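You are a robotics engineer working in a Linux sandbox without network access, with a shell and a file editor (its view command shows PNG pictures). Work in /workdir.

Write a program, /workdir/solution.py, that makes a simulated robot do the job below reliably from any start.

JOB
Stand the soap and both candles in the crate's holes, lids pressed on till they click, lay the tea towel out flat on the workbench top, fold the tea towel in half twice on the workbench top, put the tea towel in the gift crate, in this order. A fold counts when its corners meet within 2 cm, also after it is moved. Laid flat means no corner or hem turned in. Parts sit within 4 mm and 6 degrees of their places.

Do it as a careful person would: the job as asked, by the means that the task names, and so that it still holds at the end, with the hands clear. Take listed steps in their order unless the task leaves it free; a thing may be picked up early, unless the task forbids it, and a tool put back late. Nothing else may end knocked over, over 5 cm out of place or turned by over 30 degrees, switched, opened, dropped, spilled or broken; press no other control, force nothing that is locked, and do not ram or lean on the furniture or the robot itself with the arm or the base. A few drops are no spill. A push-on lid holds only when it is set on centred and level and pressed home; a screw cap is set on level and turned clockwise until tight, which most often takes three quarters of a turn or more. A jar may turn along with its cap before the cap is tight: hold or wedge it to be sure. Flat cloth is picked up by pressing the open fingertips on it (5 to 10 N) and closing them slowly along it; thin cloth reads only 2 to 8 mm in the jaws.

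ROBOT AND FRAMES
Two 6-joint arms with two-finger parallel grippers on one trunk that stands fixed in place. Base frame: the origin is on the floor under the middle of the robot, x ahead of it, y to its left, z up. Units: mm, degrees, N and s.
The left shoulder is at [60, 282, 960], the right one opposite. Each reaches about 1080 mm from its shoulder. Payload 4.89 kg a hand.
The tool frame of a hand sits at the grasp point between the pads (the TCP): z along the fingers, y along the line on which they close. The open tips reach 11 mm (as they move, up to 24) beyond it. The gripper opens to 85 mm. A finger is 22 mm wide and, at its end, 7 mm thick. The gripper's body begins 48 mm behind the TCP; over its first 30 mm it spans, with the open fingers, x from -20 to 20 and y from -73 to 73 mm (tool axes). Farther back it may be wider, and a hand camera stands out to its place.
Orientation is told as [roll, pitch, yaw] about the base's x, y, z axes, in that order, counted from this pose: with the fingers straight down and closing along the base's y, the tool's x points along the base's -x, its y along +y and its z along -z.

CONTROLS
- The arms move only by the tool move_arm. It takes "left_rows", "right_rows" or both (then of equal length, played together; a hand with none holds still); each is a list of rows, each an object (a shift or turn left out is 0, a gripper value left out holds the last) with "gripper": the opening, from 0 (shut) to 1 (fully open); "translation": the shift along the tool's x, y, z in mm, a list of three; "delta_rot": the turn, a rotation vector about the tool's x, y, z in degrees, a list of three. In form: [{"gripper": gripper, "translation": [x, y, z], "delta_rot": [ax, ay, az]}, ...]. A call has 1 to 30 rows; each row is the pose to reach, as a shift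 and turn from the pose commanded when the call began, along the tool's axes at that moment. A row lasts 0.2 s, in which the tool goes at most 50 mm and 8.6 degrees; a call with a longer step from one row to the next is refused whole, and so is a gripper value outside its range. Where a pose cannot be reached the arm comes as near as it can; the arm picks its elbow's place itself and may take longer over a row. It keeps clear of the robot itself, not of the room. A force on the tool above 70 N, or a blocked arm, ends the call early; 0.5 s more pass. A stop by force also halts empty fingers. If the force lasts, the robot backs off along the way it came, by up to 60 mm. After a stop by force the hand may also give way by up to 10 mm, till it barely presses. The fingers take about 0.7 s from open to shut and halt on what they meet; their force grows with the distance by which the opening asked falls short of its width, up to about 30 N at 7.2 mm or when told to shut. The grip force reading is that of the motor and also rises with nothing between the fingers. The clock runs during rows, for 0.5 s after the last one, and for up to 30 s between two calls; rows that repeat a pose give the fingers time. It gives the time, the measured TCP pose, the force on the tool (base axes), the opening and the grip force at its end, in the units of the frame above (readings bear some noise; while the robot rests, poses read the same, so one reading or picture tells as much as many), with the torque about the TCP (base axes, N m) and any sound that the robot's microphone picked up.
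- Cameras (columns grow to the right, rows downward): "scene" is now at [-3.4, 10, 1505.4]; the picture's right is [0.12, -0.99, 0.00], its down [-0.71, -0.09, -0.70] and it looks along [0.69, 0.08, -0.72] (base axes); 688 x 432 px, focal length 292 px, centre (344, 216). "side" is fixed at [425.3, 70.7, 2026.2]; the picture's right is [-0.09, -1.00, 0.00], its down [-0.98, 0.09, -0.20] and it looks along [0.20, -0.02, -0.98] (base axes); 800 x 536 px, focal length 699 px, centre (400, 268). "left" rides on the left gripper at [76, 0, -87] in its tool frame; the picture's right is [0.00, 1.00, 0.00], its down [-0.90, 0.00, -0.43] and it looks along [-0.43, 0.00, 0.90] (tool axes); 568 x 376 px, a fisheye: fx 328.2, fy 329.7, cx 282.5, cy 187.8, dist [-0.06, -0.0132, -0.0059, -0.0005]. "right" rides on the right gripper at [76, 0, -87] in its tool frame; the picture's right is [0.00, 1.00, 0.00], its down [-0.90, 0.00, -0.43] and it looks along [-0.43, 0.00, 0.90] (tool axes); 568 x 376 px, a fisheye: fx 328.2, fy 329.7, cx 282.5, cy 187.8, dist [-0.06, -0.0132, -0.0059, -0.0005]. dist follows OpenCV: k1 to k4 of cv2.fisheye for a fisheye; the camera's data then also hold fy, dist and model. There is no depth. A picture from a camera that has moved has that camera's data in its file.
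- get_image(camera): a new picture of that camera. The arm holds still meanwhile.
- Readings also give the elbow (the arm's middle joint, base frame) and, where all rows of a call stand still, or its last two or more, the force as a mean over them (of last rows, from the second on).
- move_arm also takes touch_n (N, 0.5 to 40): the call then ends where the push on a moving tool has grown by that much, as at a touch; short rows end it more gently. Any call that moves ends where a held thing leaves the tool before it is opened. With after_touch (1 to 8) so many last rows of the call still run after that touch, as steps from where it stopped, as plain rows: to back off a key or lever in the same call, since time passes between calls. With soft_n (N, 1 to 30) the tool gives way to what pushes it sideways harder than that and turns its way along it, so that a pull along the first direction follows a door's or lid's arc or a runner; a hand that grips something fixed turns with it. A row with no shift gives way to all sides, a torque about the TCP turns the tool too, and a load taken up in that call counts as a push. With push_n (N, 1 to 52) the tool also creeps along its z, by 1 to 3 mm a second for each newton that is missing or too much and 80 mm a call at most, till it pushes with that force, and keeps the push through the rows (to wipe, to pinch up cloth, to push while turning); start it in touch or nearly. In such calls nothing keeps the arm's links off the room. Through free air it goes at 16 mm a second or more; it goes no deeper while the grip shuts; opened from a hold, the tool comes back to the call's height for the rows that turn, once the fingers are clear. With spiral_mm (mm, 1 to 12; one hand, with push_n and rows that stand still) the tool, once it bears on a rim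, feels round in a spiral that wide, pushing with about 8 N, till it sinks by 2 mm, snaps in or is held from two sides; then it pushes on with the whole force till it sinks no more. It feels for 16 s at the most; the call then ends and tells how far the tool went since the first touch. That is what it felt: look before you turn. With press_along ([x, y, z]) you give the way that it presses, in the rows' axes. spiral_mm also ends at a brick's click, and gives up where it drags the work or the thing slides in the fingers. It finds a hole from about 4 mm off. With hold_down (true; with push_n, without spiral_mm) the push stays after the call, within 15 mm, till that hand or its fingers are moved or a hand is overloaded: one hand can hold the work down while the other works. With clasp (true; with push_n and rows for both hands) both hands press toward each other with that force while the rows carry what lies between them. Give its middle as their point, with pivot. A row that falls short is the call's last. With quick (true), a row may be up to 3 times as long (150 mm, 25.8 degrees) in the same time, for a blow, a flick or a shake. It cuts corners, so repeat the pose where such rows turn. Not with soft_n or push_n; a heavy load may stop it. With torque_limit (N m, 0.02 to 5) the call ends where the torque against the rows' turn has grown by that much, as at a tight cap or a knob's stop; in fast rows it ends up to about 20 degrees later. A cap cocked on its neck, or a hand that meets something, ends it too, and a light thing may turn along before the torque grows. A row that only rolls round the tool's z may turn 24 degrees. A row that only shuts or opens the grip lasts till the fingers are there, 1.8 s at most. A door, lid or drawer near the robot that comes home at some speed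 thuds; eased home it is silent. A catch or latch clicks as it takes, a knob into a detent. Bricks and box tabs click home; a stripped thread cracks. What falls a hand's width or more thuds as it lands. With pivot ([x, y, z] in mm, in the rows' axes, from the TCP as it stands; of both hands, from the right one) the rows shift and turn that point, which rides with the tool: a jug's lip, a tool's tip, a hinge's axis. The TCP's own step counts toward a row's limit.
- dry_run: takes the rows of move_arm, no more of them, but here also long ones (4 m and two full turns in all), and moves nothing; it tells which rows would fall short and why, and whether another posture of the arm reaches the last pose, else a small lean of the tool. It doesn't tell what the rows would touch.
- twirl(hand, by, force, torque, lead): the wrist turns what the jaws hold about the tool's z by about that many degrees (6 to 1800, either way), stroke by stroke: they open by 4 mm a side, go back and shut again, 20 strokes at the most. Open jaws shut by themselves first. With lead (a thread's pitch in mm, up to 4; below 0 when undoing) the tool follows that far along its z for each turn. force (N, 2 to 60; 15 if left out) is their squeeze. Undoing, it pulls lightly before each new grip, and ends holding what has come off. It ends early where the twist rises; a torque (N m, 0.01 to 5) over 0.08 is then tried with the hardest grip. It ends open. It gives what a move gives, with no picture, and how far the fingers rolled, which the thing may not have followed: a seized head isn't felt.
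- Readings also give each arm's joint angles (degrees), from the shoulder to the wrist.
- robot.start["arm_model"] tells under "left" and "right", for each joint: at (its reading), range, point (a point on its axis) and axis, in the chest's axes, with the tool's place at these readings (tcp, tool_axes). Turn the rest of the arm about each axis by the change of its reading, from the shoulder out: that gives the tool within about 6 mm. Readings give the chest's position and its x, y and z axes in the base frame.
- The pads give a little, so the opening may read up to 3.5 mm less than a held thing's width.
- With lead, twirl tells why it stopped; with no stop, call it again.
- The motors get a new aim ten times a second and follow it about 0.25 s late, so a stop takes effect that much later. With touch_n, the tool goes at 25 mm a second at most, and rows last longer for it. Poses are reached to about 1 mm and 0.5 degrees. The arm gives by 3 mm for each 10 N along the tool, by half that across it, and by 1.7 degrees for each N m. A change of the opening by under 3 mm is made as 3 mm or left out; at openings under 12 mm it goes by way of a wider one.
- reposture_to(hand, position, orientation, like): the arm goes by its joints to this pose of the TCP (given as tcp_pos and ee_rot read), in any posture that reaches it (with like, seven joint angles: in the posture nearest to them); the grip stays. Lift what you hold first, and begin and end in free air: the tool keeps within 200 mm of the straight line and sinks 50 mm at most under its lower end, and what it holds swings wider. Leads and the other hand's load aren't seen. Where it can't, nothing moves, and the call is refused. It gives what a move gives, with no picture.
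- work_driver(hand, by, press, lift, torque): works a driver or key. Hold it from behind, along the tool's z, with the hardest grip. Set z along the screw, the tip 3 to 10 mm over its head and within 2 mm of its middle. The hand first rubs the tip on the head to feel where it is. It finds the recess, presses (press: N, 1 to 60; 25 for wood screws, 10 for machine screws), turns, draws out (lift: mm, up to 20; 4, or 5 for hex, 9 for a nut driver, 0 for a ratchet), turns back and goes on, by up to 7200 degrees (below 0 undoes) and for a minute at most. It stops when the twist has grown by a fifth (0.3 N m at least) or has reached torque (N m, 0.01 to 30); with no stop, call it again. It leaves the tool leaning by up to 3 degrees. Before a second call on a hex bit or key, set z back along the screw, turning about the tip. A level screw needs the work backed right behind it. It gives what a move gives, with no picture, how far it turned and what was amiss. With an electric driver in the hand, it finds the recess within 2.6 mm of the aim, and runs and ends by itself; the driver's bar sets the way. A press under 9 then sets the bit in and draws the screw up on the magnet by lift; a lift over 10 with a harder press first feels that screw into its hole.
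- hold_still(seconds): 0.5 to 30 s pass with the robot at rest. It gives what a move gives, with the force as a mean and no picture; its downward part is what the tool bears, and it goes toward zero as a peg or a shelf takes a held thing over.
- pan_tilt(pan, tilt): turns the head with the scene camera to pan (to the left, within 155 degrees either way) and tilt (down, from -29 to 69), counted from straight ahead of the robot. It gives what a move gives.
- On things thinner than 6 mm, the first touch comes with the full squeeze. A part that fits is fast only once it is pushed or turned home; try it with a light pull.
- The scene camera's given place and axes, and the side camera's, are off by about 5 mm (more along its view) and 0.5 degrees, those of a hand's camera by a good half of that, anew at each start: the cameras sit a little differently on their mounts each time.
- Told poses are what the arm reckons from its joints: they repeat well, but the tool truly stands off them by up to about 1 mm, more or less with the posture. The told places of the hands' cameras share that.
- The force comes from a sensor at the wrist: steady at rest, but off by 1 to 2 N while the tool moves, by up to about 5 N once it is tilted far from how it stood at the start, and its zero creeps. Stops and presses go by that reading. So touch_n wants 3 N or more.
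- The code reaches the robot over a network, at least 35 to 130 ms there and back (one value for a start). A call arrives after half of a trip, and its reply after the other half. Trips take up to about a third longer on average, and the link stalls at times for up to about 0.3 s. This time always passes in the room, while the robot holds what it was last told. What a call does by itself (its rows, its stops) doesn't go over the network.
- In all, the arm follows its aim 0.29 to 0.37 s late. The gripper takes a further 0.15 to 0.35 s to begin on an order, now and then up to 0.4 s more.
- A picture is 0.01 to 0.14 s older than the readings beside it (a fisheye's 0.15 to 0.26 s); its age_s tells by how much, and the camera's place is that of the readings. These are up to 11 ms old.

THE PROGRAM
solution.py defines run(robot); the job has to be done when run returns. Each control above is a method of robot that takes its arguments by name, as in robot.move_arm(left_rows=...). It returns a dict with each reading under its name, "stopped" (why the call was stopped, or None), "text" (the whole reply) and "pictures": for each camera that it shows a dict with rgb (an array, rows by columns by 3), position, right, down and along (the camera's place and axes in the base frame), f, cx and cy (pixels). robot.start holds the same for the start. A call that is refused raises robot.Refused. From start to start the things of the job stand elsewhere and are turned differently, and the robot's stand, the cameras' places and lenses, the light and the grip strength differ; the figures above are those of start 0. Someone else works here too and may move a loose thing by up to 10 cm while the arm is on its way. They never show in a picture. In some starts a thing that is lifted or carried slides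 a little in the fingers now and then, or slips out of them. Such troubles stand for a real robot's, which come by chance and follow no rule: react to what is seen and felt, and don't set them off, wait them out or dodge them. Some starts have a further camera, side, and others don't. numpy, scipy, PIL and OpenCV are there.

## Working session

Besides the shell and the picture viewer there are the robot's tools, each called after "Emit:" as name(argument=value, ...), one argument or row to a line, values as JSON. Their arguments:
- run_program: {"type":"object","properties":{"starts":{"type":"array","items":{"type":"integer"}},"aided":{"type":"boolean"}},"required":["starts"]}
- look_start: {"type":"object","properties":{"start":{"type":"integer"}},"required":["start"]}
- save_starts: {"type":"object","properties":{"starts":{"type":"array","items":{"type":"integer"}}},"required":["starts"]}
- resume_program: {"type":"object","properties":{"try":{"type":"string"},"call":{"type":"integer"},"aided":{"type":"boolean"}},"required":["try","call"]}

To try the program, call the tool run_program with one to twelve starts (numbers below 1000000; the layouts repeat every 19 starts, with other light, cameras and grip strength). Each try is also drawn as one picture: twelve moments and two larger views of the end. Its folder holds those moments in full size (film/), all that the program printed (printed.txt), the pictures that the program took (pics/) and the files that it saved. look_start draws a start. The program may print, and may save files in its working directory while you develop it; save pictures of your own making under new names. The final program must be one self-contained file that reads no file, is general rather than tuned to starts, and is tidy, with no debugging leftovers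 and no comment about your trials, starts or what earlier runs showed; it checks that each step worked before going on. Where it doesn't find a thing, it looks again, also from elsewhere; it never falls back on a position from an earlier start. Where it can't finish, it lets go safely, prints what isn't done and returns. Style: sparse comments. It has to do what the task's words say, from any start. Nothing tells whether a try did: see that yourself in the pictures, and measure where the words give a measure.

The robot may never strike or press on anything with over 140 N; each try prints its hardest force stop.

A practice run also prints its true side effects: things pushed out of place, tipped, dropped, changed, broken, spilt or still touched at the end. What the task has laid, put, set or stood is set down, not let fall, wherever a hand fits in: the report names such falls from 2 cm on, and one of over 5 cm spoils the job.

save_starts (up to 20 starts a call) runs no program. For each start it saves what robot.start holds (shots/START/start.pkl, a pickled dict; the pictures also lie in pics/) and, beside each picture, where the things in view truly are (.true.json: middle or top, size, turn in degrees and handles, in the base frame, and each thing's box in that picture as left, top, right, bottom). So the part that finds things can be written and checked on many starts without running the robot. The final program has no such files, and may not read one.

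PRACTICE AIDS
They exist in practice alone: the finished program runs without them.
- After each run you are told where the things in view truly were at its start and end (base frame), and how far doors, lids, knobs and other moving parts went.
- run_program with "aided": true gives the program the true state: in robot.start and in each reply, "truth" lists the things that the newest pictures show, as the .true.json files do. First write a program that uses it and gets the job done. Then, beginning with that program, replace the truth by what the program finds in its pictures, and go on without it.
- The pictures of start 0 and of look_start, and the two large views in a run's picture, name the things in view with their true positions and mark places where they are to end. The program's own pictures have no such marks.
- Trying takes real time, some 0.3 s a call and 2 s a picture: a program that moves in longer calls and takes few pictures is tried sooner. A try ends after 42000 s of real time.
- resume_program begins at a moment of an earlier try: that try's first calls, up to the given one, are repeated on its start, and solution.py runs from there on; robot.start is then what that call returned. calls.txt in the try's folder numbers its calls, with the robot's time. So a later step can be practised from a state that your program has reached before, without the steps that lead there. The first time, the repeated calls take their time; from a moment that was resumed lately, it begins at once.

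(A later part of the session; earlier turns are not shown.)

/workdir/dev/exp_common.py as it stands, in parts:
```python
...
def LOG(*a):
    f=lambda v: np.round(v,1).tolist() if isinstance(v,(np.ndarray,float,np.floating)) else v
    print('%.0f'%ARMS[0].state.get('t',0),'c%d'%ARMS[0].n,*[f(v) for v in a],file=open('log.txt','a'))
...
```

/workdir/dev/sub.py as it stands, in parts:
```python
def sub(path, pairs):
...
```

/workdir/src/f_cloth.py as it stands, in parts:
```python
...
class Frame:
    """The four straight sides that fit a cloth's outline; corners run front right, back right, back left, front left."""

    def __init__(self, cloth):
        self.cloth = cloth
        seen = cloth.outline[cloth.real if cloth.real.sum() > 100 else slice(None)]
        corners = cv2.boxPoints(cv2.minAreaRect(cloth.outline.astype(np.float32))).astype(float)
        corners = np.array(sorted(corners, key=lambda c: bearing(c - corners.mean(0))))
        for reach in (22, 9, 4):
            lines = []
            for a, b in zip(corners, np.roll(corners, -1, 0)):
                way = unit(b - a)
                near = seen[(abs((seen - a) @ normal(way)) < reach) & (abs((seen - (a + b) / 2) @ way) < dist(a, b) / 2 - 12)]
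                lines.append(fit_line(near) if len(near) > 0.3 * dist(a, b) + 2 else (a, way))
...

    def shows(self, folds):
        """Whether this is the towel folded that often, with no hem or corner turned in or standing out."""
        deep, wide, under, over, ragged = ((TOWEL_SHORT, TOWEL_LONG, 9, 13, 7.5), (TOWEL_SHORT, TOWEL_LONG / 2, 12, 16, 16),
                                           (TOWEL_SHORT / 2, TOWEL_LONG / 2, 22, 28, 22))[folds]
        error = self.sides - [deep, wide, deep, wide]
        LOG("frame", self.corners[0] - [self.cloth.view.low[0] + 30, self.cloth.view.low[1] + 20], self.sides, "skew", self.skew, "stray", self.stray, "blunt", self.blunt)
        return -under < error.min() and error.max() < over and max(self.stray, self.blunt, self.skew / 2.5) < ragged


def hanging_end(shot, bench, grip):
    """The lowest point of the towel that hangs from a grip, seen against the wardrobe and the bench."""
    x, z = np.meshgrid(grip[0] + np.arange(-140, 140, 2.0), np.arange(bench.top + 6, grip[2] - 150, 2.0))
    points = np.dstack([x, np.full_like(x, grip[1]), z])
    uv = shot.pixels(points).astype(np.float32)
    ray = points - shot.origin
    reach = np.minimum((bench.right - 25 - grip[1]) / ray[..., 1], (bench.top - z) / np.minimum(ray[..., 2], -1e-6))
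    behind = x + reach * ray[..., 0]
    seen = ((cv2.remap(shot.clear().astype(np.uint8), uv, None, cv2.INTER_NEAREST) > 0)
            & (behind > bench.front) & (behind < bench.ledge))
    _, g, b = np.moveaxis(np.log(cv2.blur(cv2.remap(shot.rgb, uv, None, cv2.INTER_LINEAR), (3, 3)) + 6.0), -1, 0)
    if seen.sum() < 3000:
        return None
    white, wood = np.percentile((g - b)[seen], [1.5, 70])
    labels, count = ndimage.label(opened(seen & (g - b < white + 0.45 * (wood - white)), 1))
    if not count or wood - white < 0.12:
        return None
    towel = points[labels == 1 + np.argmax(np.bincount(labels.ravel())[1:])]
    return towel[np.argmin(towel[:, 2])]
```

```bash
cd /workdir; cat src/a_geom.py src/b_motion.py
```

```text
import contextlib
import copy
import dataclasses
import itertools
import math

import cv2
import numpy as np
from scipy import ndimage, optimize
from scipy.spatial.transform import Rotation

HANDS = ("left", "right")
SIDE = {"left": 1.0, "right": -1.0}
OTHER = {"left": "right", "right": "left"}
UP = np.array([0.0, 0.0, 1.0])
FINGERS_DOWN = np.diag([-1.0, 1.0, -1.0])
FULL_GAP = 85.0
GRIP = 20.0
BENCH_TOP = 740.0
TIME_LIMIT = 2200.0
CAMERA_AT = np.array([76.0, 0.0, -87.0])
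CAMERA_AXIS = np.array([-0.4307, 0.0, 0.9025])


class Trouble(Exception):
    """A step did not work."""


def unit(v):
    v = np.asarray(v, float)
    return v / max(np.linalg.norm(v), 1e-9)


def dist(a, b):
    return float(np.linalg.norm(np.asarray(a, float) - np.asarray(b, float)))


def heading(deg):
    return np.array([math.cos(math.radians(deg)), math.sin(math.radians(deg))])


def bearing(v):
    return math.degrees(math.atan2(v[1], v[0]))


def wrap(deg, period=360.0):
    return (deg + period / 2) % period - period / 2


def normal(v):
    return np.array([-v[1], v[0]])


def at(xy, z):
    return np.array([xy[0], xy[1], z], float)


def turned(axis, deg):
    return Rotation.from_rotvec(unit(axis) * math.radians(deg)).as_matrix()


def tool(yaw=0.0, pitch=0.0, roll=0.0):
    """Fingers down; pitch swings them toward heading(yaw), roll to the left of it."""
    return Rotation.from_euler("ZYX", [yaw, -pitch, roll], degrees=True).as_matrix() @ FINGERS_DOWN


def stood_up(r):
    """The nearest turn of the hand with the fingers straight down."""
    axis = np.cross(r[:, 2], -UP)
    return turned(axis, math.degrees(math.atan2(np.linalg.norm(axis), -r[2, 2]))) @ r


def angle_between(r0, r1):
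    return math.degrees(math.acos(np.clip((np.trace(r0.T @ r1) - 1) / 2, -1, 1)))


def tip_reach(gap):
    """How far the fingertips stand beyond the TCP at an opening."""
    return 24.0 - 57.0 * (1 - math.sqrt(1 - (max(gap / 2 - 5.5, 0) / 57.0) ** 2))


def tips_on(point, r, gap):
    """The TCP at which the lowest edge of the fingertips lies on a point."""
    return np.asarray(point, float) - tip_reach(gap) * r[:, 2] + 11 * r[:, 0] * np.clip(r[2, 0] / 0.15, -1, 1)


# ---------------------------------------------------------------- arms

def arm_posture(hand, p, r):
    """For one or many poses: spheres that cover the arm, elbow up; the wrist's roll; whether it gets there."""
    s = SIDE[hand]
    x, y, z = np.moveaxis(r, -1, 0)
    wrist = p - 242.0 * z
    base = np.array([60.0, 420.0 * s, 960.0]) + 0 * wrist
    d = wrist - base
    rho = np.hypot(d[..., :1], d[..., 1:2])
    phi = np.arctan2(d[..., 1:2], d[..., :1]) + s * np.arcsin(134.5 / np.maximum(rho, 135))
    ahead = np.concatenate([np.cos(phi), np.sin(phi), 0 * phi], -1)
    out = s * np.cross(UP, ahead)
    link = s * np.cross(z, out)
    size = np.linalg.norm(link, axis=-1, keepdims=True)
    link = link / np.maximum(size, 1e-6)
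    knuckle = wrist - 100.0 * link
    run, rise = ((knuckle - base) * ahead).sum(-1, keepdims=True), (knuckle - base)[..., 2:]
    c = (run ** 2 + rise ** 2 - 425.0 ** 2 - 392.2 ** 2) / (2 * 425.0 * 392.2)
    lift = np.arctan2(rise, run) + np.arctan2(392.2 * np.sqrt(np.maximum(1 - c ** 2, 0)), 425.0 + 392.2 * c)
    elbow = base + 425.0 * (np.cos(lift) * ahead + np.sin(lift) * UP)
    spin = np.degrees(np.arctan2((np.cross(x, link) * z).sum(-1), -(link * x).sum(-1)))
    links = [(base - 138 * out, elbow - 138 * out, 62, 9), (elbow - 158 * out, elbow - 7 * out, 65, 4),
             (elbow - 7 * out, knuckle + 127 * out, 45, 14), (knuckle + 148 * out, knuckle, 53, 6),
             (knuckle - 15 * link, wrist, 48, 5), (wrist - 15 * z, p - 130 * z, 46, 5),
             (p - 92 * z - 40 * y, p - 92 * z + 40 * y, 32, 5), (p - 62 * z - 52 * y, p - 62 * z + 52 * y, 21, 8),
             (p - 108 * z + 40 * x, p - 100 * z + 84 * x, 25, 4)]
    centres = np.concatenate([np.linspace(a, b, n, axis=-2) for a, b, _, n in links], -2)
    radii = np.concatenate([np.full(n, float(radius)) for _, _, radius, n in links])
    reached = ((rho > 170) & (size > 0.25) & (c > -0.9) & (c < 0.95))[..., 0] & (abs(spin) < 168)
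    return centres, radii, spin, reached


def apart(centres, radii, others):
    """Least distance between two arms, from the middle of the forearms on."""
    centres, radii, others = centres[..., 19:, :], radii[19:], others[19:]
    squares = ((centres ** 2).sum(-1)[..., None] + (others ** 2).sum(-1) - 2 * centres @ others.T).clip(0)
    return (np.sqrt(squares) - radii[:, None] - radii).min((-1, -2)) - 15


class Bench:
    """The workbench and the furniture around it, as boxes along the base's axes."""

    DEPTH, WIDTH = 459.0, 1180.0

    def __init__(self, front, right, top):
        self.front, self.right, self.top = front, right, top
        self.back, self.left = front + self.DEPTH, right + self.WIDTH
        self.ledge = front + 368
        f, r, l, z = front, right, self.left, top
        self.boxes = np.array([
            [f - 8, r - 10, z - 40, f + 600, l + 10, z],
            [f - 54, r - 900, 0, f + 600, r - 25, 2200],
            [f - 85, r - 900, 0, f, r - 150, 2200],
            [f - 50, l + 12, 0, f + 600, l + 130, 2400],
            [f + 368, r + 125, z, f + 600, l - 125, z + 115],
            [f + 390, r, z, f + 600, l, z + 230],
            [f + 420, r, z, f + 600, l, 2400],
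            [f + 288, r + 80, z + 505, f + 600, l - 80, z + 900]])
        self.loose = []

    def gap(self, centres, radii):
        squares = np.inf
        for box in self.boxes:
            outside = np.maximum(np.maximum(box[:3] - centres, centres - box[3:]), 0)
            squares = np.minimum(squares, np.einsum("...i,...i", outside, outside))
        gaps = np.sqrt(squares)
        low = centres[..., 2] < self.top + 180
        for solid in self.loose if low.any() else ():
            gaps[low] = np.minimum(gaps[low], solid.gap(centres[low]))
        return (gaps - radii).min(-1)


class Arms:
    """Moves the hands to poses in the base frame and keeps the arms off the furniture."""

    def __init__(self, robot):
        self.robot = robot
        self.state = robot.start
        self.bench = None
        self.mounts = {}
        self.clicks = 0

    def call(self, name, **arguments):
        try:
            self.state = getattr(self.robot, name)(**arguments)
        except self.robot.Refused as refusal:
            raise Trouble(f"{name} was refused: {refusal}") from refusal
        self.clicks += any(sound in str(self.state.get("heard")) for sound in ("snap", "click"))
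        return self.state

    def pos(self, hand):
        return np.array(self.state[hand + "_tcp_pos"], float)

    def rot(self, hand):
        return Rotation.from_euler("xyz", self.state[hand + "_ee_rot"], degrees=True).as_matrix() @ FINGERS_DOWN

    def pose(self, hand):
        return self.pos(hand), self.rot(hand)

    def gap(self, hand):
        return float(self.state[hand + "_finger_gap"])

    def force(self, hand):
        return np.array(self.state[hand + "_wrist_force"], float)

    def room(self, hand, p, r, other=None):
        """For one or many poses: the arm's distance from the furniture, and from the other arm at its pose."""
        centres, radii, _, reached = arm_posture(hand, p, r)
        least = self.bench.gap(centres, radii)
        if other is not None:
            least = np.minimum(least, apart(centres, radii, arm_posture(OTHER[hand], *other[:2])[0]))
        return np.where(reached, least, -1000.0)

    def clearance(self, poses):
        return min(float(self.room(hand, np.asarray(p, float), r, poses.get(OTHER[hand], self.pose(OTHER[hand]))))
                   for hand, (p, r, *_) in poses.items())

    def plan(self, waypoints, step=45.0, swing=8.0, start=None):
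        """Rows of poses through waypoints, each a dict of hand: (position, rotation[, gap])."""
        hands = {hand for w in waypoints for hand in w}
        now = {hand: (start[hand][:2] if start and hand in start else self.pose(hand)) for hand in hands}
        rows = []
        for w in waypoints:
            legs = {}
            for hand in hands:
                p0, r0 = now[hand]
                p1, r1, *gap = w.get(hand, now[hand])
                legs[hand] = (p0, np.asarray(p1, float), r0, *self.swing_and_spin(hand, p0, r0, p1, r1), gap)
                now[hand] = (np.asarray(p1, float), r1)
            n = max(max(dist(p0, p1) / step, math.hypot(np.linalg.norm(lean), spin) / swing)
                    for p0, p1, _, lean, spin, _ in legs.values())
            n = max(1, math.ceil(n))
            for f in np.arange(1, n + 1) / n:
                rows.append({hand: (p0 + f * (p1 - p0),
                                    Rotation.from_rotvec(f * lean, degrees=True).as_matrix() @ r0
                                    @ turned(UP, f * spin), *gap)
                             for hand, (p0, p1, r0, lean, spin, gap) in legs.items()})
        return rows

    @staticmethod
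    def swing_and_spin(hand, p0, r0, p1, r1):
        """Splits a turn into a lean of the fingers and a roll that stays in the wrist's range."""
        axis = np.cross(r0[:, 2], r1[:, 2])
        lean = unit(axis) * math.degrees(math.atan2(np.linalg.norm(axis), r0[:, 2] @ r1[:, 2]))
        rest = (Rotation.from_rotvec(lean, degrees=True).as_matrix() @ r0).T @ r1
        spin = math.degrees(math.atan2(rest[1, 0], rest[0, 0]))
        needed = arm_posture(hand, np.asarray(p1, float), r1)[2] - arm_posture(hand, p0, r0)[2]
        return lean, spin + 360 * round((needed - spin) / 360)

    def bend(self, rows, free_end=False):
        """Leans and turns the hands about their fingertips, as little as keeps the arms clear; None if nothing does."""
        start = {hand: self.pose(hand) for hand in rows[0]}
        rows = [dict(row) for row in (start, *rows) for _ in range(2)]
        for hand in sorted(start, reverse=True):
            others = [self.pose(OTHER[hand]) if len(start) == 1 else row["right"] if hand == "left" else None
                      for row in rows]
            least = min(11.0, self.clearance({hand: start[hand]}) - 1)
            if not free_end:
                least = min(least, max(self.room(hand, *rows[-1][hand][:2], others[-1]) - 1, 0.0))
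            for beam in (100, 900):
                path = self.lean_along(hand, [row[hand] for row in rows], others, least, beam, free_end)
                if path:
                    break
            else:
                return None
            for row, pose in zip(rows, path):
                row[hand] = (*pose, *row[hand][2:])
        return [row for last, row in zip([start, *rows], rows)
                if any(dist(last[hand][0], row[hand][0]) + angle_between(last[hand][1], row[hand][1]) > 0.1
                       for hand in row)] or rows[-1:]

    def lean_along(self, hand, poses, others, least, beam, free_end):
        """The cheapest walk over a lattice of leans and turns, a step at the most from pose to pose."""
        shape, spacing = (15, 15, 7), np.array([8.0, 8.0, 15.0])
        cells = np.indices(shape).reshape(3, -1).T - np.array(shape) // 2
        turns = (Rotation.from_rotvec(cells * spacing * [1, 1, 0], degrees=True)
                 * Rotation.from_rotvec(cells * spacing * [0, 0, 1], degrees=True)).as_matrix()
        effort = np.linalg.norm(cells * spacing, axis=1)
        change = 14.0 * abs(np.indices((3, 3, 3)) - 1).sum(0)

        def leaned(pose, k):
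            r = turns[k] @ pose[1]
            return pose[0] + GRIP * (pose[1][:, 2] - r[..., 2]), r

        totals = [np.where(effort == 0, 0.0, 1e9)]
        for pose, other in zip(poses, others):
            cost = effort + ndimage.grey_erosion(totals[-1].reshape(shape), structure=-change, mode="nearest").ravel()
            tried = np.argsort(cost)[:min(beam, (cost < 1e9).sum())]
            room = self.room(hand, *leaned(pose, tried), other)
            if not (room >= least).any():
                return None
            totals.append(np.full(len(cells), 1e9))
            totals[-1][tried] = np.where(room >= least, cost[tried] + 3 * (25 - room.clip(0, 25)), 1e9)
        k = np.argmin(totals[-1] if free_end else effort)
        if totals[-1][k] >= 1e9:
            return None
        path = []
        for pose, total in zip(poses[::-1], totals[-2::-1]):
            path.append(leaned(pose, k))
            steps = abs(cells - cells[k])
            k = np.argmin(np.where(steps.max(1) <= 1, total + 14.0 * steps.sum(1), np.inf))
        return path[::-1]

    def play(self, rows, **options):
        """Plays rows of poses; returns why they were stopped, if they were."""
        for first in range(0, len(rows), 30):
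            arguments = {}
            for hand in rows[0]:
                p0, r0 = self.pose(hand)
                arguments[hand + "_rows"] = []
                for row in rows[first:first + 30]:
                    p, r, *gap = row[hand]
                    entry = {"translation": (r0.T @ (p - p0)).tolist(),
                             "delta_rot": Rotation.from_matrix(r0.T @ r).as_rotvec(degrees=True).tolist()}
                    if gap:
                        entry["gripper"] = min(1.0, gap[0] / FULL_GAP)
                    arguments[hand + "_rows"].append(entry)
            stopped = self.call("move_arm", **arguments, **options)["stopped"]
            if stopped:
                return stopped
            last = rows[first:first + 30][-1]
            if "push_n" not in options and any(dist(self.pos(hand), pose[0]) > 15 for hand, pose in last.items()):
                LOG("SHORT", [(self.pos(hand) - pose[0]).round().tolist() for hand, pose in last.items()], self.state["text"][-300:].replace("\n", " "))
                return "the arm fell short"
        return None

    def is_clear(self, rows, margin):
        ends = [self.clearance(poses) for poses in ({hand: self.pose(hand) for hand in rows[0]}, rows[-1])]
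        least = min(margin, ends[0] - 1, max(ends[1] - 1, 0.0))
        return all(self.clearance(row) >= least for row in rows)

    def move(self, *waypoints, step=45.0, swing=8.0, settle=0, **options):
        rows = self.plan(waypoints, step, swing)
        if not self.is_clear(rows, 2.0):
            raise Trouble("the way is not clear")
        return self.play(rows + rows[-1:] * settle, **options)

    def route(self, goal, step=45.0):
        """Rows through free air to the poses, if need be by way of the open space over the bench's front."""
        bench = self.bench
        detours = [[]]
        for back, height, upright in ((130, 200, False), (130, 260, True), (20, 300, True), (-90, 330, True)):
            legs = []
            for poses in ({hand: self.pose(hand) for hand in goal}, goal):
                legs.append({hand: ([min(p[0], bench.front + back), max(p[1], bench.right + 130) if upright else p[1],
                                     max(p[2], bench.top + height)], stood_up(r) if upright else r)
                             for hand, (p, r, *_) in poses.items()})
            detours += [legs[:1], legs[1:], legs]
        for margin in (16.0, 9.0):
            for detour in detours:
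                rows = self.plan([*detour, goal], step)
                if self.is_clear(rows, margin):
                    return rows
        for detour in detours[0], detours[3]:
            rows = self.bend(self.plan([*detour, goal], step)) if self.clearance(goal) > 0 else None
            if rows is not None:
                return self.plan(rows, step)
        return None

    def travel(self, goal, step=45.0, settle=0):
        rows = self.route(goal, step)
        if rows is None:
            raise Trouble("no clear way was found")
        stopped = self.play(rows + rows[-1:] * settle)
        if stopped:
            raise Trouble(stopped)

    def lower(self, hand, by, touch, step=4.0, **options):
        """Straight down, till the hand meets something; tells whether it did."""
        p, r = self.pose(hand)
        return self.play(self.plan([{hand: (p - by * UP, r)}], step), touch_n=touch, **options) is not None

    def press(self, hand, force, rows=6, **options):
        self.call("move_arm", **{hand + "_rows": [{}] * rows}, push_n=force,
                  press_along=(self.rot(hand).T @ -UP).tolist(), **options)

    def rise(self, hand, by, step=30.0):
        """Up, and toward the robot where the ledge is in the way."""
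        p, r = self.pose(hand)
        for back in (0.0, 0.3, 0.7):
            rows = self.plan([{hand: (p + [-back * by, 0, by], r)}], step)
            if self.is_clear(rows, 2.0) and self.clearance(rows[-1]) > 0:
                return self.play(rows)
        return self.play(self.plan([{hand: (p - by * r[:, 2], r)}], step))

    def fingers(self, gaps, **options):
        """Plays finger openings, a list for each hand, with the hands where they are."""
        return self.call("move_arm", **{hand + "_rows": [{"gripper": min(1.0, float(g) / FULL_GAP)} for g in gs]
                                        for hand, gs in gaps.items()}, **options)["stopped"]

    def shot(self, camera):
        data = self.robot.get_image(camera=camera)["pictures"][camera]
        return Shot(data, {hand: self.pose(hand) for hand in HANDS}, {hand: self.gap(hand) for hand in HANDS},
                    camera if camera in HANDS else None, self.mounts.get(camera))

    def look(self, hand, target, away, yaw=0.0, spread=45, gap=FULL_GAP, side=UP):
        """A picture of a point from that far away, from as nearly that side as the room allows."""
        sight = turned([0, 1, 0], 13 if gap < 40 else 0) @ CAMERA_AXIS
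        turns = [(tool(yaw + dy, pitch, roll), abs(dy)) for dy in range(-spread, spread + 1, 15)
                 for pitch in (-22, -11, -2, 8, 18, 28) for roll in (0, -12, 12, -24, 24, -36, 36)]
        turns.sort(key=lambda turn: math.degrees(math.acos(-0.999 * unit(side) @ turn[0] @ sight)) + 0.3 * turn[1])
        for r, _ in turns:
            p = np.asarray(target, float) - r @ (CAMERA_AT + away * sight)
            if self.clearance({hand: (p, r)}) > 16 and self.route({hand: (p, r)}) is not None:
                self.travel({hand: (p, r, gap)}, settle=3 if abs(gap - self.gap(hand)) < 5 else 5)
                return self.shot(hand)
        return None
```

```bash
cd /workdir; cat src/g_towel.py; cat dev/fake.py dev/exp_common.py
```

```text
# ---------------------------------------------------------------- handling the towel

class ClothHands:
    """Pinches up the towel, carries it and sets it down."""

    def __init__(self, arms, packer):
        self.arms, self.packer, self.bench = arms, packer, arms.bench
        self.held = {}

    def left_end(self):
        return min(self.packer.crate.rim()[0][:, 1].min(), self.bench.right + 700)

    def cloth_in(self, shot):
        if shot is None:
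            return None
        rim = self.packer.crate.box((0, 0), (160, 160), 0).rim(40)[0]
        shot.hide([at(xy, z) for xy in rim for z in (BENCH_TOP, Crate.RIM + 5)])
        for part in self.packer.packed():
            shot.hide(part.hull())
        cloth = Cloth(shot, self.bench)
        return cloth if cloth.found else None

    def see(self, hand, xy, away, yaw=0.0, spread=45):
        return self.cloth_in(self.arms.look(hand, at(xy, self.bench.top), away, yaw, spread, gap=0.0))

    def survey(self, *views):
        """Looks over the free part of the bench, and from other places if the towel is not seen."""
        front, right = self.bench.front, self.bench.right
        for hand, x, y, away in (*views, ("right", 176, self.left_end() - right - 290, 560), ("right", 176, 220, 480),
                                 ("left", 176, 480, 520)):
            self.packer.park(OTHER[hand])
            cloth = self.see(hand, (front + x, right + y), away, spread=15)
            if cloth:
                TW(self.arms, "survey", hand)
                return cloth
        raise Trouble("the towel was not found")

    def check_holds(self):
        if any(self.arms.gap(hand) < 1.0 for hand in self.held):
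            raise Trouble("the towel slipped out")

    def gather(self, hands, force):
        """Presses the open fingertips on the cloth and slowly shuts them."""
        arms = self.arms
        for _ in range(6):
            arms.call("move_arm", **{hand + "_rows": [{}] * 5 for hand in hands}, push_n=force)
            shares = [*np.linspace(1, 0, 2 + int(max(map(arms.gap, hands)) / 7))[1:], 0, 0]
            if not arms.fingers({hand: [share * arms.gap(hand) for share in shares] for hand in hands}, push_n=force):
                return
            LOG("cut", [arms.gap(hand) for hand in hands], arms.state["stopped"][:60])
        raise Trouble("the fingers did not get along the towel")

    def pinch_pose(self, hand, corner, widest):
        """The most upright pose that pinches a corner with both fingertips on the bench, its opening and its turn."""
        options, pinches = [], corner.pinches()
        for k, (xy, way, width) in enumerate(pinches):
            askew = range(-widest, widest + 1, 15) if k == len(pinches) - 1 else (0,)
            for turn, flip, pitch in itertools.product(askew, (0, 180), (0, 10, -10, 20, -20, 30, -30, 40, -40)):
                r = tool(bearing(way) + turn + flip, pitch)
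                options.append((50 * k + abs(turn) + 0.2 * flip + 0.7 * abs(pitch),
                                tips_on(at(xy, self.bench.top + 3), r, width), r, width, turn + flip))
        costs, p, r, widths, turns = map(np.array, zip(*sorted(options, key=lambda option: option[0])))
        room = np.minimum(*(self.arms.room(hand, p + lift * UP, r, self.arms.pose(OTHER[hand])) for lift in (-6, 60)))
        for k in np.flatnonzero(room > 12)[:6]:
            if self.arms.route({hand: (p[k] + 60 * UP, r[k])}) is not None:
                return p[k], r[k], widths[k], turns[k]
        return None

    def look_closer(self, hand, corner):
        """The corner as the hand sees it from right above; the same one, if that is no news."""
        cloth = self.cloth_in(self.arms.shot(hand))
        if cloth is None:
            return corner
        seen = cloth.corner_near(corner.tip, 25)
        LOG("take", hand, corner.tip - [self.bench.front, self.bench.right], corner.true, seen.true, seen.tip - corner.tip)
        if dist(seen.tip, corner.tip) > 30:
            raise Trouble("the towel is not where it was")
        if not seen.true or seen.inward @ corner.inward < 0.5:
            return corner
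        return corner if corner.true and dist(seen.tip, corner.tip) < 3 and seen.edge @ corner.edge > 0.98 else seen

    def take(self, hand, corner, widest=45):
        """Pinches up a corner; tells whether there is room for that."""
        arms = self.arms
        for attempt in range(4):
            pose = self.pinch_pose(hand, corner, widest)
            if pose is None:
                LOG("no pose", corner.tip - [self.bench.front, self.bench.right], corner.inward)
                return False
            p, r, width, turn = pose
            arms.travel({hand: (p + 60 * UP, r, width)}, settle=3)
            aimed, corner = corner, self.look_closer(hand, corner)
            if corner is not aimed and attempt < 2:
                continue
            arms.move({hand: (p + 6 * UP, r)}, step=15)
            self.gather([hand], 7 + attempt)
            LOG("pinched", hand, width, turn, round(angle_between(r, stood_up(r))), arms.gap(hand))
            if arms.gap(hand) >= 1.0:
                self.held[hand] = turn
                return True
            arms.rise(hand, 50)
        raise Trouble("the towel could not be pinched")

    def touch_poses(self, strokes):
        """For each hand the most upright turn in which its shut fingers can wipe from one point to another."""
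        options = sorted((abs(pitch) + abs(roll) + 0.05 * abs(yaw), yaw, pitch, roll) for yaw in range(-90, 91, 30)
                         for pitch in (0, 10, 20, 30) for roll in (0, -15, 15, -30, 30))
        r = np.array([tool(0, pitch, roll) @ turned(UP, -yaw) for _, yaw, pitch, roll in options])
        for inward in (0, 30, 60):
            paths = {hand: np.array([[tips_on(at(xy - [0, SIDE[hand] * inward], self.bench.top + z), each, 0.0) for each in r]
                                     for xy, z in ((start, 50), (start, 0), (end, 0), (end, 50))])
                     for hand, (start, end) in strokes.items()}
            fitting = {hand: np.flatnonzero(np.min([self.arms.room(hand, p, r) for p in path], axis=0) > 10)[:25]
                       for hand, path in paths.items()}
            for picks in sorted(itertools.product(*fitting.values()), key=sum):
                steps = [{hand: (paths[hand][i, k], r[k], 0.0) for hand, k in zip(strokes, picks)} for i in range(4)]
                if min(map(self.arms.clearance, steps)) > 10:
                    return steps
        raise Trouble("there is no room to smooth the towel")

    def wipe(self, strokes, force=5.0):
        """Sets the fingertips on the cloth and draws it along."""
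        arms = self.arms
        above, start, end, _ = self.touch_poses(strokes)
        arms.travel(above, settle=2)
        arms.move({hand: (p + 5 * UP, r) for hand, (p, r, _) in start.items()}, step=15)
        arms.fingers({hand: [0.0] * 5 for hand in strokes}, push_n=force)
        rows = arms.plan([{hand: (arms.pos(hand) + end[hand][0] - start[hand][0], arms.rot(hand)) for hand in strokes}], 6)
        arms.play(rows + rows[-1:] * 2, push_n=force)
        LOG("wiped", [(arms.pos(h) - end[h][0]).round(1).tolist() for h in strokes], [arms.force(h).round().tolist() for h in strokes])
        arms.move({hand: (arms.pos(hand) + 45 * UP, arms.rot(hand)) for hand in strokes}, step=15)

    def grip(self, hand):
        return self.arms.pos(hand) + GRIP * self.arms.rot(hand)[:, 2]

    def holding(self, hand, point, inward, dip):
        """The pose that has the pinch at a point, with the held corner's cloth leading inward and dipping."""
        r = turned(at(normal(heading(inward)), 0), dip) @ tool(inward + self.held[hand])
        return np.asarray(point, float) - GRIP * r[:, 2], r

    def carry(self, waypoints, step=25.0, free_end=True, settle=0):
        arms = self.arms
        rows = arms.bend(arms.plan(waypoints, step, 7.0), free_end)
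        if rows is None:
            raise Trouble("there is no room to carry the towel")
        rows = arms.plan(rows, 1.5 * step, 8.0)
        stopped = arms.play(rows + rows[-1:] * settle)
        if stopped:
            raise Trouble(stopped)
        self.check_holds()

    def both(self, x, y, height, span):
        """Both pinches in a line, with its middle at y."""
        return {hand: self.holding(hand, [x, y + SIDE[hand] * span / 2, self.bench.top + height], -SIDE[hand] * 90, 10)
                for hand in HANDS}

    def shake(self, times):
        poses = {hand: self.arms.pose(hand) for hand in self.held}
        rows = [{hand: (p + lift * UP, r) for hand, (p, r) in poses.items()} for lift in [40, -40] * times + [0] * 5]
        if self.arms.is_clear(rows, 8.0):
            self.arms.play(rows, quick=True)
        self.check_holds()

    def put_down(self, *hands):
        """Lowers what the hands hold onto the bench, well away from its front edge, and lets go."""
        arms, bench = self.arms, self.bench
        for hand in hands:
            if arms.gap(hand) < 1.0 and hand in self.held:
                self.let_go(hand)
        hands = [hand for hand in hands if hand in self.held]
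        if not hands:
            return
        grips = {hand: self.grip(hand) for hand in hands}
        if max(grip[2] for grip in grips.values()) > bench.top + 30:
            spots = {hand: [np.clip(grip[0], bench.front + 220, bench.front + 290),
                            np.clip(grip[1], bench.right + 100, self.left_end() - 50)] for hand, grip in grips.items()}
            for high in (True, False):
                with contextlib.suppress(Trouble):
                    self.carry([{hand: (at(spots[hand], z) - GRIP * r[:, 2], r) for hand in hands
                                 for z, r in [(grips[hand][2], arms.rot(hand)) if high else
                                              (bench.top + 20, stood_up(arms.rot(hand)))]}])
        self.let_go(*hands)

    def let_go(self, *hands):
        self.arms.fingers({hand: [15.0, 30.0, 45.0, 45.0] for hand in hands})
        for hand in hands:
            self.held.pop(hand, None)
            self.arms.rise(hand, 80, 20)


class Spreader(ClothHands):
    """Lays the towel out flat, to the right of the crate."""

    afresh = again = 0

    def take_any(self, cloth, attempt):
        """Gets the right hand on a true corner, or else on some end; draws the heap out if it lies too near the side."""
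        corners = sorted((c for c in cloth.corners if c.true), key=lambda c: c.tip[0])
        if attempt % 3 < 2 and corners and self.take("right", corners[attempt % 3 % len(corners)], 90):
            return True
        rim = cloth.outline[cloth.real][::30]
        spots = [cloth.rim_at(tip) for tip in rim[np.argsort(-rim @ heading(90 + 25 * (attempt % 3)))][:8]]
        if cloth.middle[1] > self.bench.right + 200:
            return any(self.take("right", spot, 90) for spot in spots)
        for hand, spot in ((hand, spot) for hand in ("right", "left") for spot in spots):
            self.packer.park(OTHER[hand])
            if self.take(hand, spot, 90):
                r = self.arms.rot(hand)
                self.carry([{hand: (at(xy, self.bench.top + z) - GRIP * r[:, 2], r)} for xy, z in (
                    (self.grip(hand), 25), ([self.bench.front + 220, self.bench.right + 430], 25))], 20)
                self.let_go(hand)
                break
        return False

    def hang(self):
        """Hangs the towel from the right hand; gives how far it hangs down."""
        arms, bench = self.arms, self.bench
        arms.rise("right", 50, 20)
        top = np.array([bench.front + 175, bench.right + 330, bench.top + 570])
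        half = at((self.grip("right") + top) / 2, bench.top + 240)
        self.carry([{"right": self.holding("right", point, 90, 40)} for point in (half, top)], 30)
        self.shake(3)
        for yaw, pitch in ((-88, 52), (-80, 52), (-88, 40), (-75, 40)):
            r = tool(yaw, pitch)
            p = at(top[:2] - 370 * heading(yaw), bench.top + 270) - r @ CAMERA_AT
            if arms.clearance({"left": (p, r)}) > 15 and arms.route({"left": (p, r)}) is not None:
                arms.travel({"left": (p, r, FULL_GAP)}, settle=4)
                end = hanging_end(arms.shot("left"), bench, top)
                TW(arms, "hang")
                LOG("end", None if end is None else end - [bench.front, bench.right, bench.top])
                self.packer.park("left")
                self.check_holds()
                if end is not None:
                    return top[2] - end[2]
        return TOWEL_LONG

    def trail(self, length):
        """Drags the hanging towel's lowest corner over the bench, so that it comes to lie open."""
        bench = self.bench
        x, y = bench.front + 175, self.left_end() - 80
        self.carry([{"right": self.holding("right", [x, y, bench.top + length + 40], 90, 40)}], 20, settle=5)
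        self.carry([{"right": self.holding("right", [x, to, bench.top + length - down], 90, 40)}
                    for to, down in ((y - 60, 20), (y - 150, 80), (y - 260, 110), (bench.right + 140, 115))], 22)
        TW(self.arms, "trail")
        return np.array([x, bench.right + 330])

    def take_diagonal(self):
        """From any hold of the right hand to a hand on each of two opposite corners."""
        for _ in range(3):
            length = self.hang()
            end = self.trail(length)
            hand = "left" if length > 455 else "right"
            if hand == "right":
                self.put_down("right")
            cloth = self.see(hand, end, 360)
            if cloth is None or not self.take(hand, cloth.end_toward(heading(90), 150), 60):
                raise Trouble("the towel's end was not found")
            if hand == "left":
                return
        raise Trouble("no corner of the towel was caught")

    def stretch(self):
        """Lifts both held corners and draws them apart till the cloth stays taut; gives the span."""
        arms, bench = self.arms, self.bench
        span = np.clip(dist(*map(self.grip, HANDS)), 370, 410) - 20
        for hand in HANDS:
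            if arms.pos(hand)[2] < bench.top + 60:
                arms.rise(hand, 40, 20)
        self.carry([self.both(bench.front + 170, bench.right + 200 + span / 2, 350, span)], settle=2)
        way, last = unit(self.grip("left") - self.grip("right")), 0.0
        for _ in range(4):
            p, r = arms.pose("left")
            taut = arms.move({"left": (p + (585 - dist(*map(self.grip, HANDS))) * way, r)}, step=4, touch_n=5)
            span = dist(*map(self.grip, HANDS))
            LOG("span", span, bool(taut), [arms.force(hand).round().tolist() for hand in HANDS], [arms.gap(h) for h in HANDS])
            if not taut:
                raise Trouble("the towel slipped out")
            arms.move({"left": (arms.pos("left") - 16 * way, r)})
            self.shake(2)
            if span < last + 8 or span > 520:
                break
            last = span
        return span

    def change_corner(self, span):
        """Lays the doubled towel down, and moves one hand on to the corner of its upper half."""
        front, y = self.bench.front, self.left_end() - 29 - max(span, 480) / 2
        self.carry([self.both(front + x, y + aside, height, span - 18)
                    for x, aside, height in ((50, 60, 320), (60, 40, 240), (160, 0, 150), (300, 0, 60))], 22, settle=2)
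        cloth = self.cloth_in(self.arms.shot("scene"))
        TW(self.arms, "laid")
        if cloth is None or not cloth.real.any():
            raise Trouble("the towel's corners were not seen")
        tips = cloth.tips(y)
        if dist(*tips.values()) > 390:
            raise Trouble("the towel shows a long edge")
        hand = cloth.upper_tip(tips)
        self.put_down(hand)
        cloth = self.see(hand, tips[hand] + [20, 0], 330)
        LOG("apex", hand, tips[hand] - [front, y])
        if cloth is None or not self.take(hand, cloth.corner_near(cloth.tips(y)[hand], 50)):
            raise Trouble("the towel's corner was not found")

    @staticmethod
    def long_edges(cloth):
        """The right and left corners of long edges that lie open across the bench, the front one first."""
        true = sorted((c for c in cloth.corners if c.true), key=lambda c: c.tip[1])
        return sorted(((a, b) for a, b in itertools.combinations(true, 2) if 370 < dist(a.tip, b.tip) < TOWEL_LONG + 12
                       and min(a.edge @ unit(b.tip - a.tip), b.edge @ unit(a.tip - b.tip), a.hem @ b.hem,
                               unit(b.tip - a.tip)[1]) > 0.7), key=lambda pair: pair[0].tip[0])

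    def take_long_edge(self, right, left):
        if max(right.tip[0], left.tip[0]) > self.bench.front + 290:
            spots = {hand: c.tip + 35 * c.edge + 100 * c.hem for hand, c in zip(HANDS, (left, right))}
            self.wipe({hand: (xy, xy - [75, 0]) for hand, xy in spots.items()})
            right, left = [(right, left), *self.long_edges(self.survey())][-1]
        if not (self.take("right", right, 15) and self.take("left", left, 15)):
            raise Trouble("there is no room to take the towel")

    def lay(self, span):
        """Draws the hanging towel toward the robot and down; if it lies open, lets its held edge hang over the front."""
        arms, front, y = self.arms, self.bench.front, self.left_end() - 300
        self.carry([self.both(front + 340, y, 325, span - 10)], 15, settle=5)
        TW(arms, "before")
        self.carry([self.both(front + x, y, height, span - 8) for x, height in ((295, 280), (190, 165), (80, 50))], 20, settle=2)
        cloth = self.cloth_in(arms.shot("scene"))
        TW(arms, "midlay")
        if cloth is None or not cloth.reaches_back(front + 278, y, span - 20):
            return False
        self.carry([self.both(front + x, y, height, span - 8) for x, height in ((20, 22), (-14, 10), (-36, 4))], 18, settle=2)
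        arms.fingers({hand: [15.0, 30.0, 45.0, 45.0, 45.0] for hand in HANDS})
        self.held.clear()
        self.carry([{hand: (arms.pos(hand) + [-20, 0, 70], arms.rot(hand)) for hand in HANDS}], 20)
        return True

    def open_out(self):
        """From a hold of both hands, corner by corner till the towel can be laid open."""
        for last in (False, False, True):
            span = self.stretch()
            if 340 < span < 490 and self.lay(span):
                return
            if last or span < 340:
                raise Trouble("the hands are not on a long edge")
            self.change_corner(span)

    def draw_back(self, cloth):
        """Draws the open towel by its back corners till all of it lies on the bench."""
        strokes = {}
        for hand in HANDS:
            end = cloth.end_toward(heading(45 * SIDE[hand]))
            half = cloth.outline[SIDE[hand] * (cloth.outline[:, 1] - cloth.middle[1]) > 100]
            start = end.tip + 32 * end.inward
            strokes[hand] = start, start + [self.bench.front + 342 - half[:, 0].max(initial=end.tip[0]), 4 * SIDE[hand]]
        LOG("draw back", *[np.array(s) - [self.bench.front, self.bench.right] for s in strokes.values()])
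        self.wipe(strokes)

    def overhangs(self, cloth):
        """Whether the towel lies open with its front edge over that of the bench."""
        at_front = cloth.outline[cloth.outline[:, 0] < self.bench.front + 9]
        return len(at_front) > 30 and np.ptp(cloth.outline[:, 1]) > 340 and cloth.outline[:, 0].max() < self.bench.front + 350

    def spread(self):
        """Works on the towel till it is seen to lie flat; gives its frame."""
        while self.arms.state["t"] < TIME_LIMIT:
            cloth = self.survey()
            try:
                for _ in range(3):
                    if self.overhangs(cloth):
                        self.draw_back(cloth)
                        cloth = self.survey()
                frame = Frame(cloth)
                if frame.shows(0):
                    return frame
                edges = self.long_edges(cloth) if cloth.area > 0.5 * TOWEL_LONG * TOWEL_SHORT else []
                if edges and self.again < 3:
                    self.again += 1
                    self.take_long_edge(*edges[(self.again - 1) % len(edges)])
                else:
                    self.afresh, self.again = self.afresh + 1, 0
                    if not self.take_any(cloth, self.afresh - 1):
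                        continue
                    self.take_diagonal()
                self.open_out()
            except Trouble:
                TW(self.arms, "trouble")
                self.put_down(*self.held)
        raise Trouble("the towel could not be laid flat")
from lib import *
import builtins
g=Arms.play.__globals__
g['LOG']=lambda *a:None; g['TW']=lambda *a:None
class FR:
    start={}
    class Refused(Exception): pass
class FA(Arms):
    def __init__(s,B):
        super().__init__(FR); s.bench=B; s.state={'stopped':None}; s.least=1e9; s.rows=0; s.taut=None
        for h in HANDS: s.put(h,np.array([B.front-70,SIDE[h]*330,1060.]),tool()); s.state[h+'_finger_gap']=85; s.state[h+'_wrist_force']=[0,0,0]
    def put(s,h,p,r):
        s.state[h+'_tcp_pos']=np.array(p); s.state[h+'_ee_rot']=Rotation.from_matrix(r@FINGERS_DOWN.T).as_euler('xyz',degrees=True)
    def play(s,rows,**o):
        for row in rows:
            s.least=min(s.least,s.clearance(row)); s.rows+=1
            for h,(p,r,*gp) in row.items():
                s.put(h,p,r)
                if gp: s.state[h+"_finger_gap"]=max(gp[0],2.4)
            if 'touch_n' in o and s.taut and dist(s.pos('left'),s.pos('right'))>s.taut[0]: s.taut.pop(0); return 'touch'
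    def fingers(s,gaps,**o):
        for h,v in gaps.items(): s.state[h+'_finger_gap']=max(v[-1],2.4)
    def call(s,*a,**k): return s.state
    def shot(s,c): return 'shot'
def benches():
    return sorted({(round(true_bench(s).front),round(true_bench(s).right)) for s in range(19)})
def world(f,r):
    B=Bench(f,r,740.); a=FA(B); P=Packer(a); P.crate=Crate((f+210,r+640+153),90); B.loose=P.crate.walls(); return B,a,P
def corner(B,x,y,inw,left=True):
    e,h=heading(inw+45),heading(inw-45)
    return Corner(np.array([B.front+x,B.right+y],float),heading(inw),*( (h,e) if left else (e,h)),(80,80))
class FC:
    found=True
    def __init__(s,cs): s.corners=cs
    def covers(s,xy): return [True]
    def end_toward(s,w): return max(s.corners,key=lambda c:c.tip@w)

def _ex(s,cs):
    s.corners=cs; s.outline=np.array([c.tip+d for c in cs for d in ([0,0],[40,60],[90,100],[150,110])]).repeat(30,0); s.real=np.ones(len(s.outline),bool); s.middle=s.outline.mean(0) if cs else 0
FC.__init__=_ex
FC.rim_at=lambda s,t:Corner(t,heading(-80))
import time
ARMS=[]
def LOG(*a):
    f=lambda v: np.round(v,1).tolist() if isinstance(v,(np.ndarray,float,np.floating)) else v
    print('%.0f'%ARMS[0].state.get('t',0),'c%d'%ARMS[0].n,*[f(v) for v in a],file=open('log.txt','a'))
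_init=Trouble.__init__
def _logged(self,*a): _init(self,*a); LOG('TROUBLE',*a)
Trouble.__init__=_logged
class XArms(Arms):
    dt=0;n=0
    def __init__(self,robot): super().__init__(robot); ARMS.append(self)
    def call(self,name,**kw):
        t=time.time(); o=super().call(name,**kw); self.dt=time.time()-t
        self.n=getattr(self,'n',0)+1
        return o
    def shot(self,camera):
        sh=super().shot(camera)
        self.n+=1; self.k=self.n
        import pickle
        pickle.dump((sh,getattr(self,'bench',None)),open('shot%03d.pkl'%self.k,'wb')) if 0 else pickle.dump(dict(sh=dict(sh.__dict__),bench=self.bench and (self.bench.front,self.bench.right)),open('shot%03d.pkl'%self.k,'wb'))
        return sh
    def show(s,tag,hs=HANDS):
        o=s.state
        print(tag,'t',o.get('t'),'real %.0f'%s.dt,('STOP '+o['stopped'][:70]) if o.get('stopped') else '',*[(h[0],o[h+'_tcp_pos'],o[h+'_wrist_force'],o[h+'_finger_gap']) for h in hs],flush=True)
    def tw(s,cam='scene',tag=''):
        o=s.robot.get_image(camera=cam)
        t=[t for t in o['truth'] if t['name']=='tea towel']
        if t: print('   towel',tag,str(t[0]['own_corners']).replace('.0',''),t[0]['lies_open'],t[0]['top_z'],flush=True)
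        return np.array(t[0]['own_corners']) if t else None
def setup(robot):
    a=XArms(robot)
    T=robot.start.get('truth') or []
    if not any(t['name']=='workbench top' for t in T): T=robot.get_image(camera='scene')['truth']
    b=[t for t in T if t['name']=='workbench top'][0]
    a.bench=Bench(b['top'][0]-229.5,b['top'][1]-590,740.0)
    a.truth=T
    return a
def lean_for(a,hand,p,yaws,pitches=(0,10,-10,20,-20,30,-30,40,-40,50),margin=15,alone=True):
    for pt in pitches:
        for y in yaws:
            if a.clearance({hand:(p,tool(y,pt))},alone)>margin: return y,pt
    raise Trouble('no lean %s %s %s'%(hand,p,yaws))
def tcp_for(xy,z,R,gap):
    """TCP so that the tips' lowest edge is at xy,z"""
    x=R[:,0]; e=-11*x*np.clip(x[2]/0.15,-1,1)
    return at(xy,z)-tip_reach(gap)*R[:,2]-e
def pinch(a,hand,xy,R,g=55,push=7,pics=True,n=8):
    p=tcp_for(xy,743,R,g)
    a.move({hand:(p+[0,0,60],R,g)})
    if pics: a.tw(hand)
    a.move({hand:(p,R,g)},step=20)
    a.fingers({hand:[g]*3+list(np.linspace(g,0,n+1)[1:])},push_n=push); a.show('pinched',[hand])
    if pics: a.tw(hand)
CAM_AT=np.array([76.0,0,-87]); CAM_AX=np.array([-0.4307,0,0.9025])
def look_pose(target,d,yaw,pitch):
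    R=tool(yaw,pitch); return np.asarray(target,float)-R@(CAM_AT+d*CAM_AX),R
def thing(T,name): return [t for t in T if t['name']==name and 'centre' in t]
def TW(a,tag,cam='scene'):
    o=a.robot.get_image(camera=cam); a.n+=1
    cv2.imwrite('v%03d_%s.jpg'%(a.n,tag),o['pictures'][cam]['rgb'][:,:,::-1])
    t=[t for t in o.get('truth',[]) if t['name']=='tea towel']
    B=a.bench
    if t: LOG('TW',tag,(np.array(t[0]['own_corners'])-[B.front,B.right,740]).round().astype(int).tolist(),t[0]['lies_open'],t[0]['top_z']-740)
    return np.array(t[0]['own_corners'])[:,:2] if t else None
def keep(a,P,**kw):
    import pickle
    return dict(bench=(float(a.bench.front),float(a.bench.right)),crate=np.round([*P.crate.xy,P.crate.yaw],1).tolist(),mounts={h:m.round(2).tolist() for h,m in a.mounts.items()},**kw)
def guarded(f):
    def run(robot):
        try: f(robot)
        except Exception as e:
            import traceback
            LOG('CRASH',repr(e)[:200],' '.join('%s:%d'%(q.name,q.lineno) for q in traceback.extract_tb(e.__traceback__)))
    return run
def restore(robot,st,n=0):
    a=XArms(robot); a.n=n; a.bench=Bench(*st['bench'],740.0); a.mounts={h:np.array(m) for h,m in st['mounts'].items()}
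    P=Packer(a); P.crate=Crate(st['crate'][:2],st['crate'][2]); a.bench.loose=P.crate.walls()
    return a,P
```

```bash
cd /workdir/dev; cat > /tmp/e.py <<'EOF'
from sub import sub
sub('../src/f_cloth.py',[
(('    def shows(self, folds):','def hanging_end'),'''    def shows(self, folds, slack=0.0):
        """Whether this is the towel folded that often, with no hem or corner turned in or standing out."""
        LOG("frame", self.corners[0] - [self.cloth.view.low[0] + 30, self.cloth.view.low[1] + 20], self.sides, "skew", self.skew, "stray", self.stray, "blunt", self.blunt)
        least, most = np.tile(np.transpose(self.SIZES[folds]), 2)
        return ((least - slack < self.sides).all() and (self.sides < most + slack).all()
                and max(self.stray, self.blunt, self.skew / 2.5) < 7.5 + slack)


'''),
('''front left."""

    def __init__(self, cloth):''','''front left."""

    SIZES = (((317, 339), (469, 491)), ((324, 335), (235, 248)), ((158, 176), (235, 251)))

    def __init__(self, cloth):'''),
])
EOF
python3 /tmp/e.py; grep -n "def hanging_end" -B8 ../src/f_cloth.py | head -30; cat sub.py; cat lib.py | head -60
```

```text
231-        """Whether this is the towel folded that often, with no hem or corner turned in or standing out."""
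232-        deep, wide, under, over, ragged = ((TOWEL_SHORT, TOWEL_LONG, 9, 13, 7.5), (TOWEL_SHORT, TOWEL_LONG / 2, 12, 16, 16),
233-                                           (TOWEL_SHORT / 2, TOWEL_LONG / 2, 22, 28, 22))[folds]
234-        error = self.sides - [deep, wide, deep, wide]
235-        LOG("frame", self.corners[0] - [self.cloth.view.low[0] + 30, self.cloth.view.low[1] + 20], self.sides, "skew", self.skew, "stray", self.stray, "blunt", self.blunt)
236-        return -under < error.min() and error.max() < over and max(self.stray, self.blunt, self.skew / 2.5) < ragged
237-
238-
239:def hanging_end(shot, bench, grip):
def sub(path, pairs):
    s=open(path).read()
    for a,b in pairs:
        if isinstance(a,tuple):
            i=s.index(a[0]); j=s.index(a[1],i) if a[1] else len(s); s=s[:i]+b+s[j:]
        else:
            assert s.count(a)==1,(path,a,s.count(a)); s=s.replace(a,b)
    open(path,'w').write(s)
import glob,json,pickle,sys,os
sys.path.insert(0,'/workdir/dev')
exec(''.join(open(f).read() for f in sorted(glob.glob('/workdir/src/[a-z]_*.py'))))
from room import things
def rot_of(r): return Rotation.from_euler('xyz',r,degrees=True).as_matrix()@FINGERS_DOWN
def start_shot(s,cam):
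    st=pickle.load(open(f'/workdir/shots/{s}/start.pkl','rb'))
    poses={h:(np.array(st[h+'_tcp_pos']),rot_of(st[h+'_ee_rot'])) for h in HANDS}
    return Shot(st['pictures'][cam],poses,{h:st[h+'_finger_gap'] for h in HANDS},cam if cam in HANDS else None)
def true_bench(s):
    b=[t for t in things(s%19) if t['name']=='workbench top'][0]['top']
    return Bench(b[0]-229.5,b[1]-590,740.0)
def file_shot(path,gap=85):
    c=json.load(open(path.replace('.png','.json'))); c['rgb']=cv2.imread(path)[:,:,::-1].copy()
    cam=path.split('_')[-1][:-4]
    if cam not in HANDS: return Shot(c)
    A=np.column_stack([c[k] for k in('right','down','along')]); M=np.array([[0,1,0],[-.9025,0,-.4307],[-.4307,0,.9025]]).T
    R=A@M.T; p=np.array(c['position'])-R@[76,0,-87]
    return Shot(c,{cam:(p,R)},{cam:gap},cam)
def draw_cloth(cl,marks=(),ymax=760):
    v=cl.view; im=v.rgb.clip(0,255).astype(np.uint8).copy(); im[~cl.seen]//=2
    f=lambda p:tuple(int(round(t)) for t in ((np.array(p[:2])-v.low)/v.step)[::-1])
    if cl.found:
        for p,r in zip(cl.outline[::2],cl.real[::2]): cv2.circle(im,f(p),0,(0,160,0) if r else (255,0,255))
        for c in cl.corners:
            cv2.circle(im,f(c.tip),5,(0,0,255) if c.true else (255,255,0),1)
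            if c.true:
                cv2.line(im,f(c.tip),f(c.tip+c.hem*c.hem_run),(255,0,0)); cv2.line(im,f(c.tip),f(c.tip+c.edge*c.edge_run),(0,0,255))
    for m in marks: cv2.drawMarker(im,f(m),(0,255,255),0,8)
    return np.ascontiguousarray(im[:,:ymax][::-1,::-1])
def sheet(ims,cols,path='/workdir/viz/m.png',labels=None,scale=1):
    h=max(i.shape[0] for i in ims);w=max(i.shape[1] for i in ims)
    W=np.zeros((h*((len(ims)+cols-1)//cols),w*min(cols,len(ims)),3),np.uint8)
    for k,i in enumerate(ims):
        W[k//cols*h:k//cols*h+i.shape[0],k%cols*w:k%cols*w+i.shape[1]]=i
        if labels: cv2.putText(W,str(labels[k]),(k%cols*w+4,k//cols*h+18),0,0.55/min(scale,1),(0,255,255),1 if scale>0.7 else 2)
    if scale!=1: W=cv2.resize(W,None,fx=scale,fy=scale,interpolation=cv2.INTER_AREA if scale<1 else cv2.INTER_CUBIC)
    cv2.imwrite(path,W[:,:,::-1])
def saved(run,k):
    d=pickle.load(open(f'/workdir/runs/{run}/shot{k:03d}.pkl','rb')); sh=Shot.__new__(Shot); sh.__dict__.update(d['sh']); sh._clear=sh._layers=None
    return sh,(Bench(*d['bench'],740.0) if d['bench'] else None)
def true_crate(s):
    c=[t for t in things(s%19) if t['name']=='gift crate' and 'centre' in t][0]; return Crate(c['centre'][:2],c['yaw'])Traceback (most recent call last):
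  File "/tmp/e.py", line 1, in <module>
    from sub import sub
ModuleNotFoundError: No module named 'sub'
```

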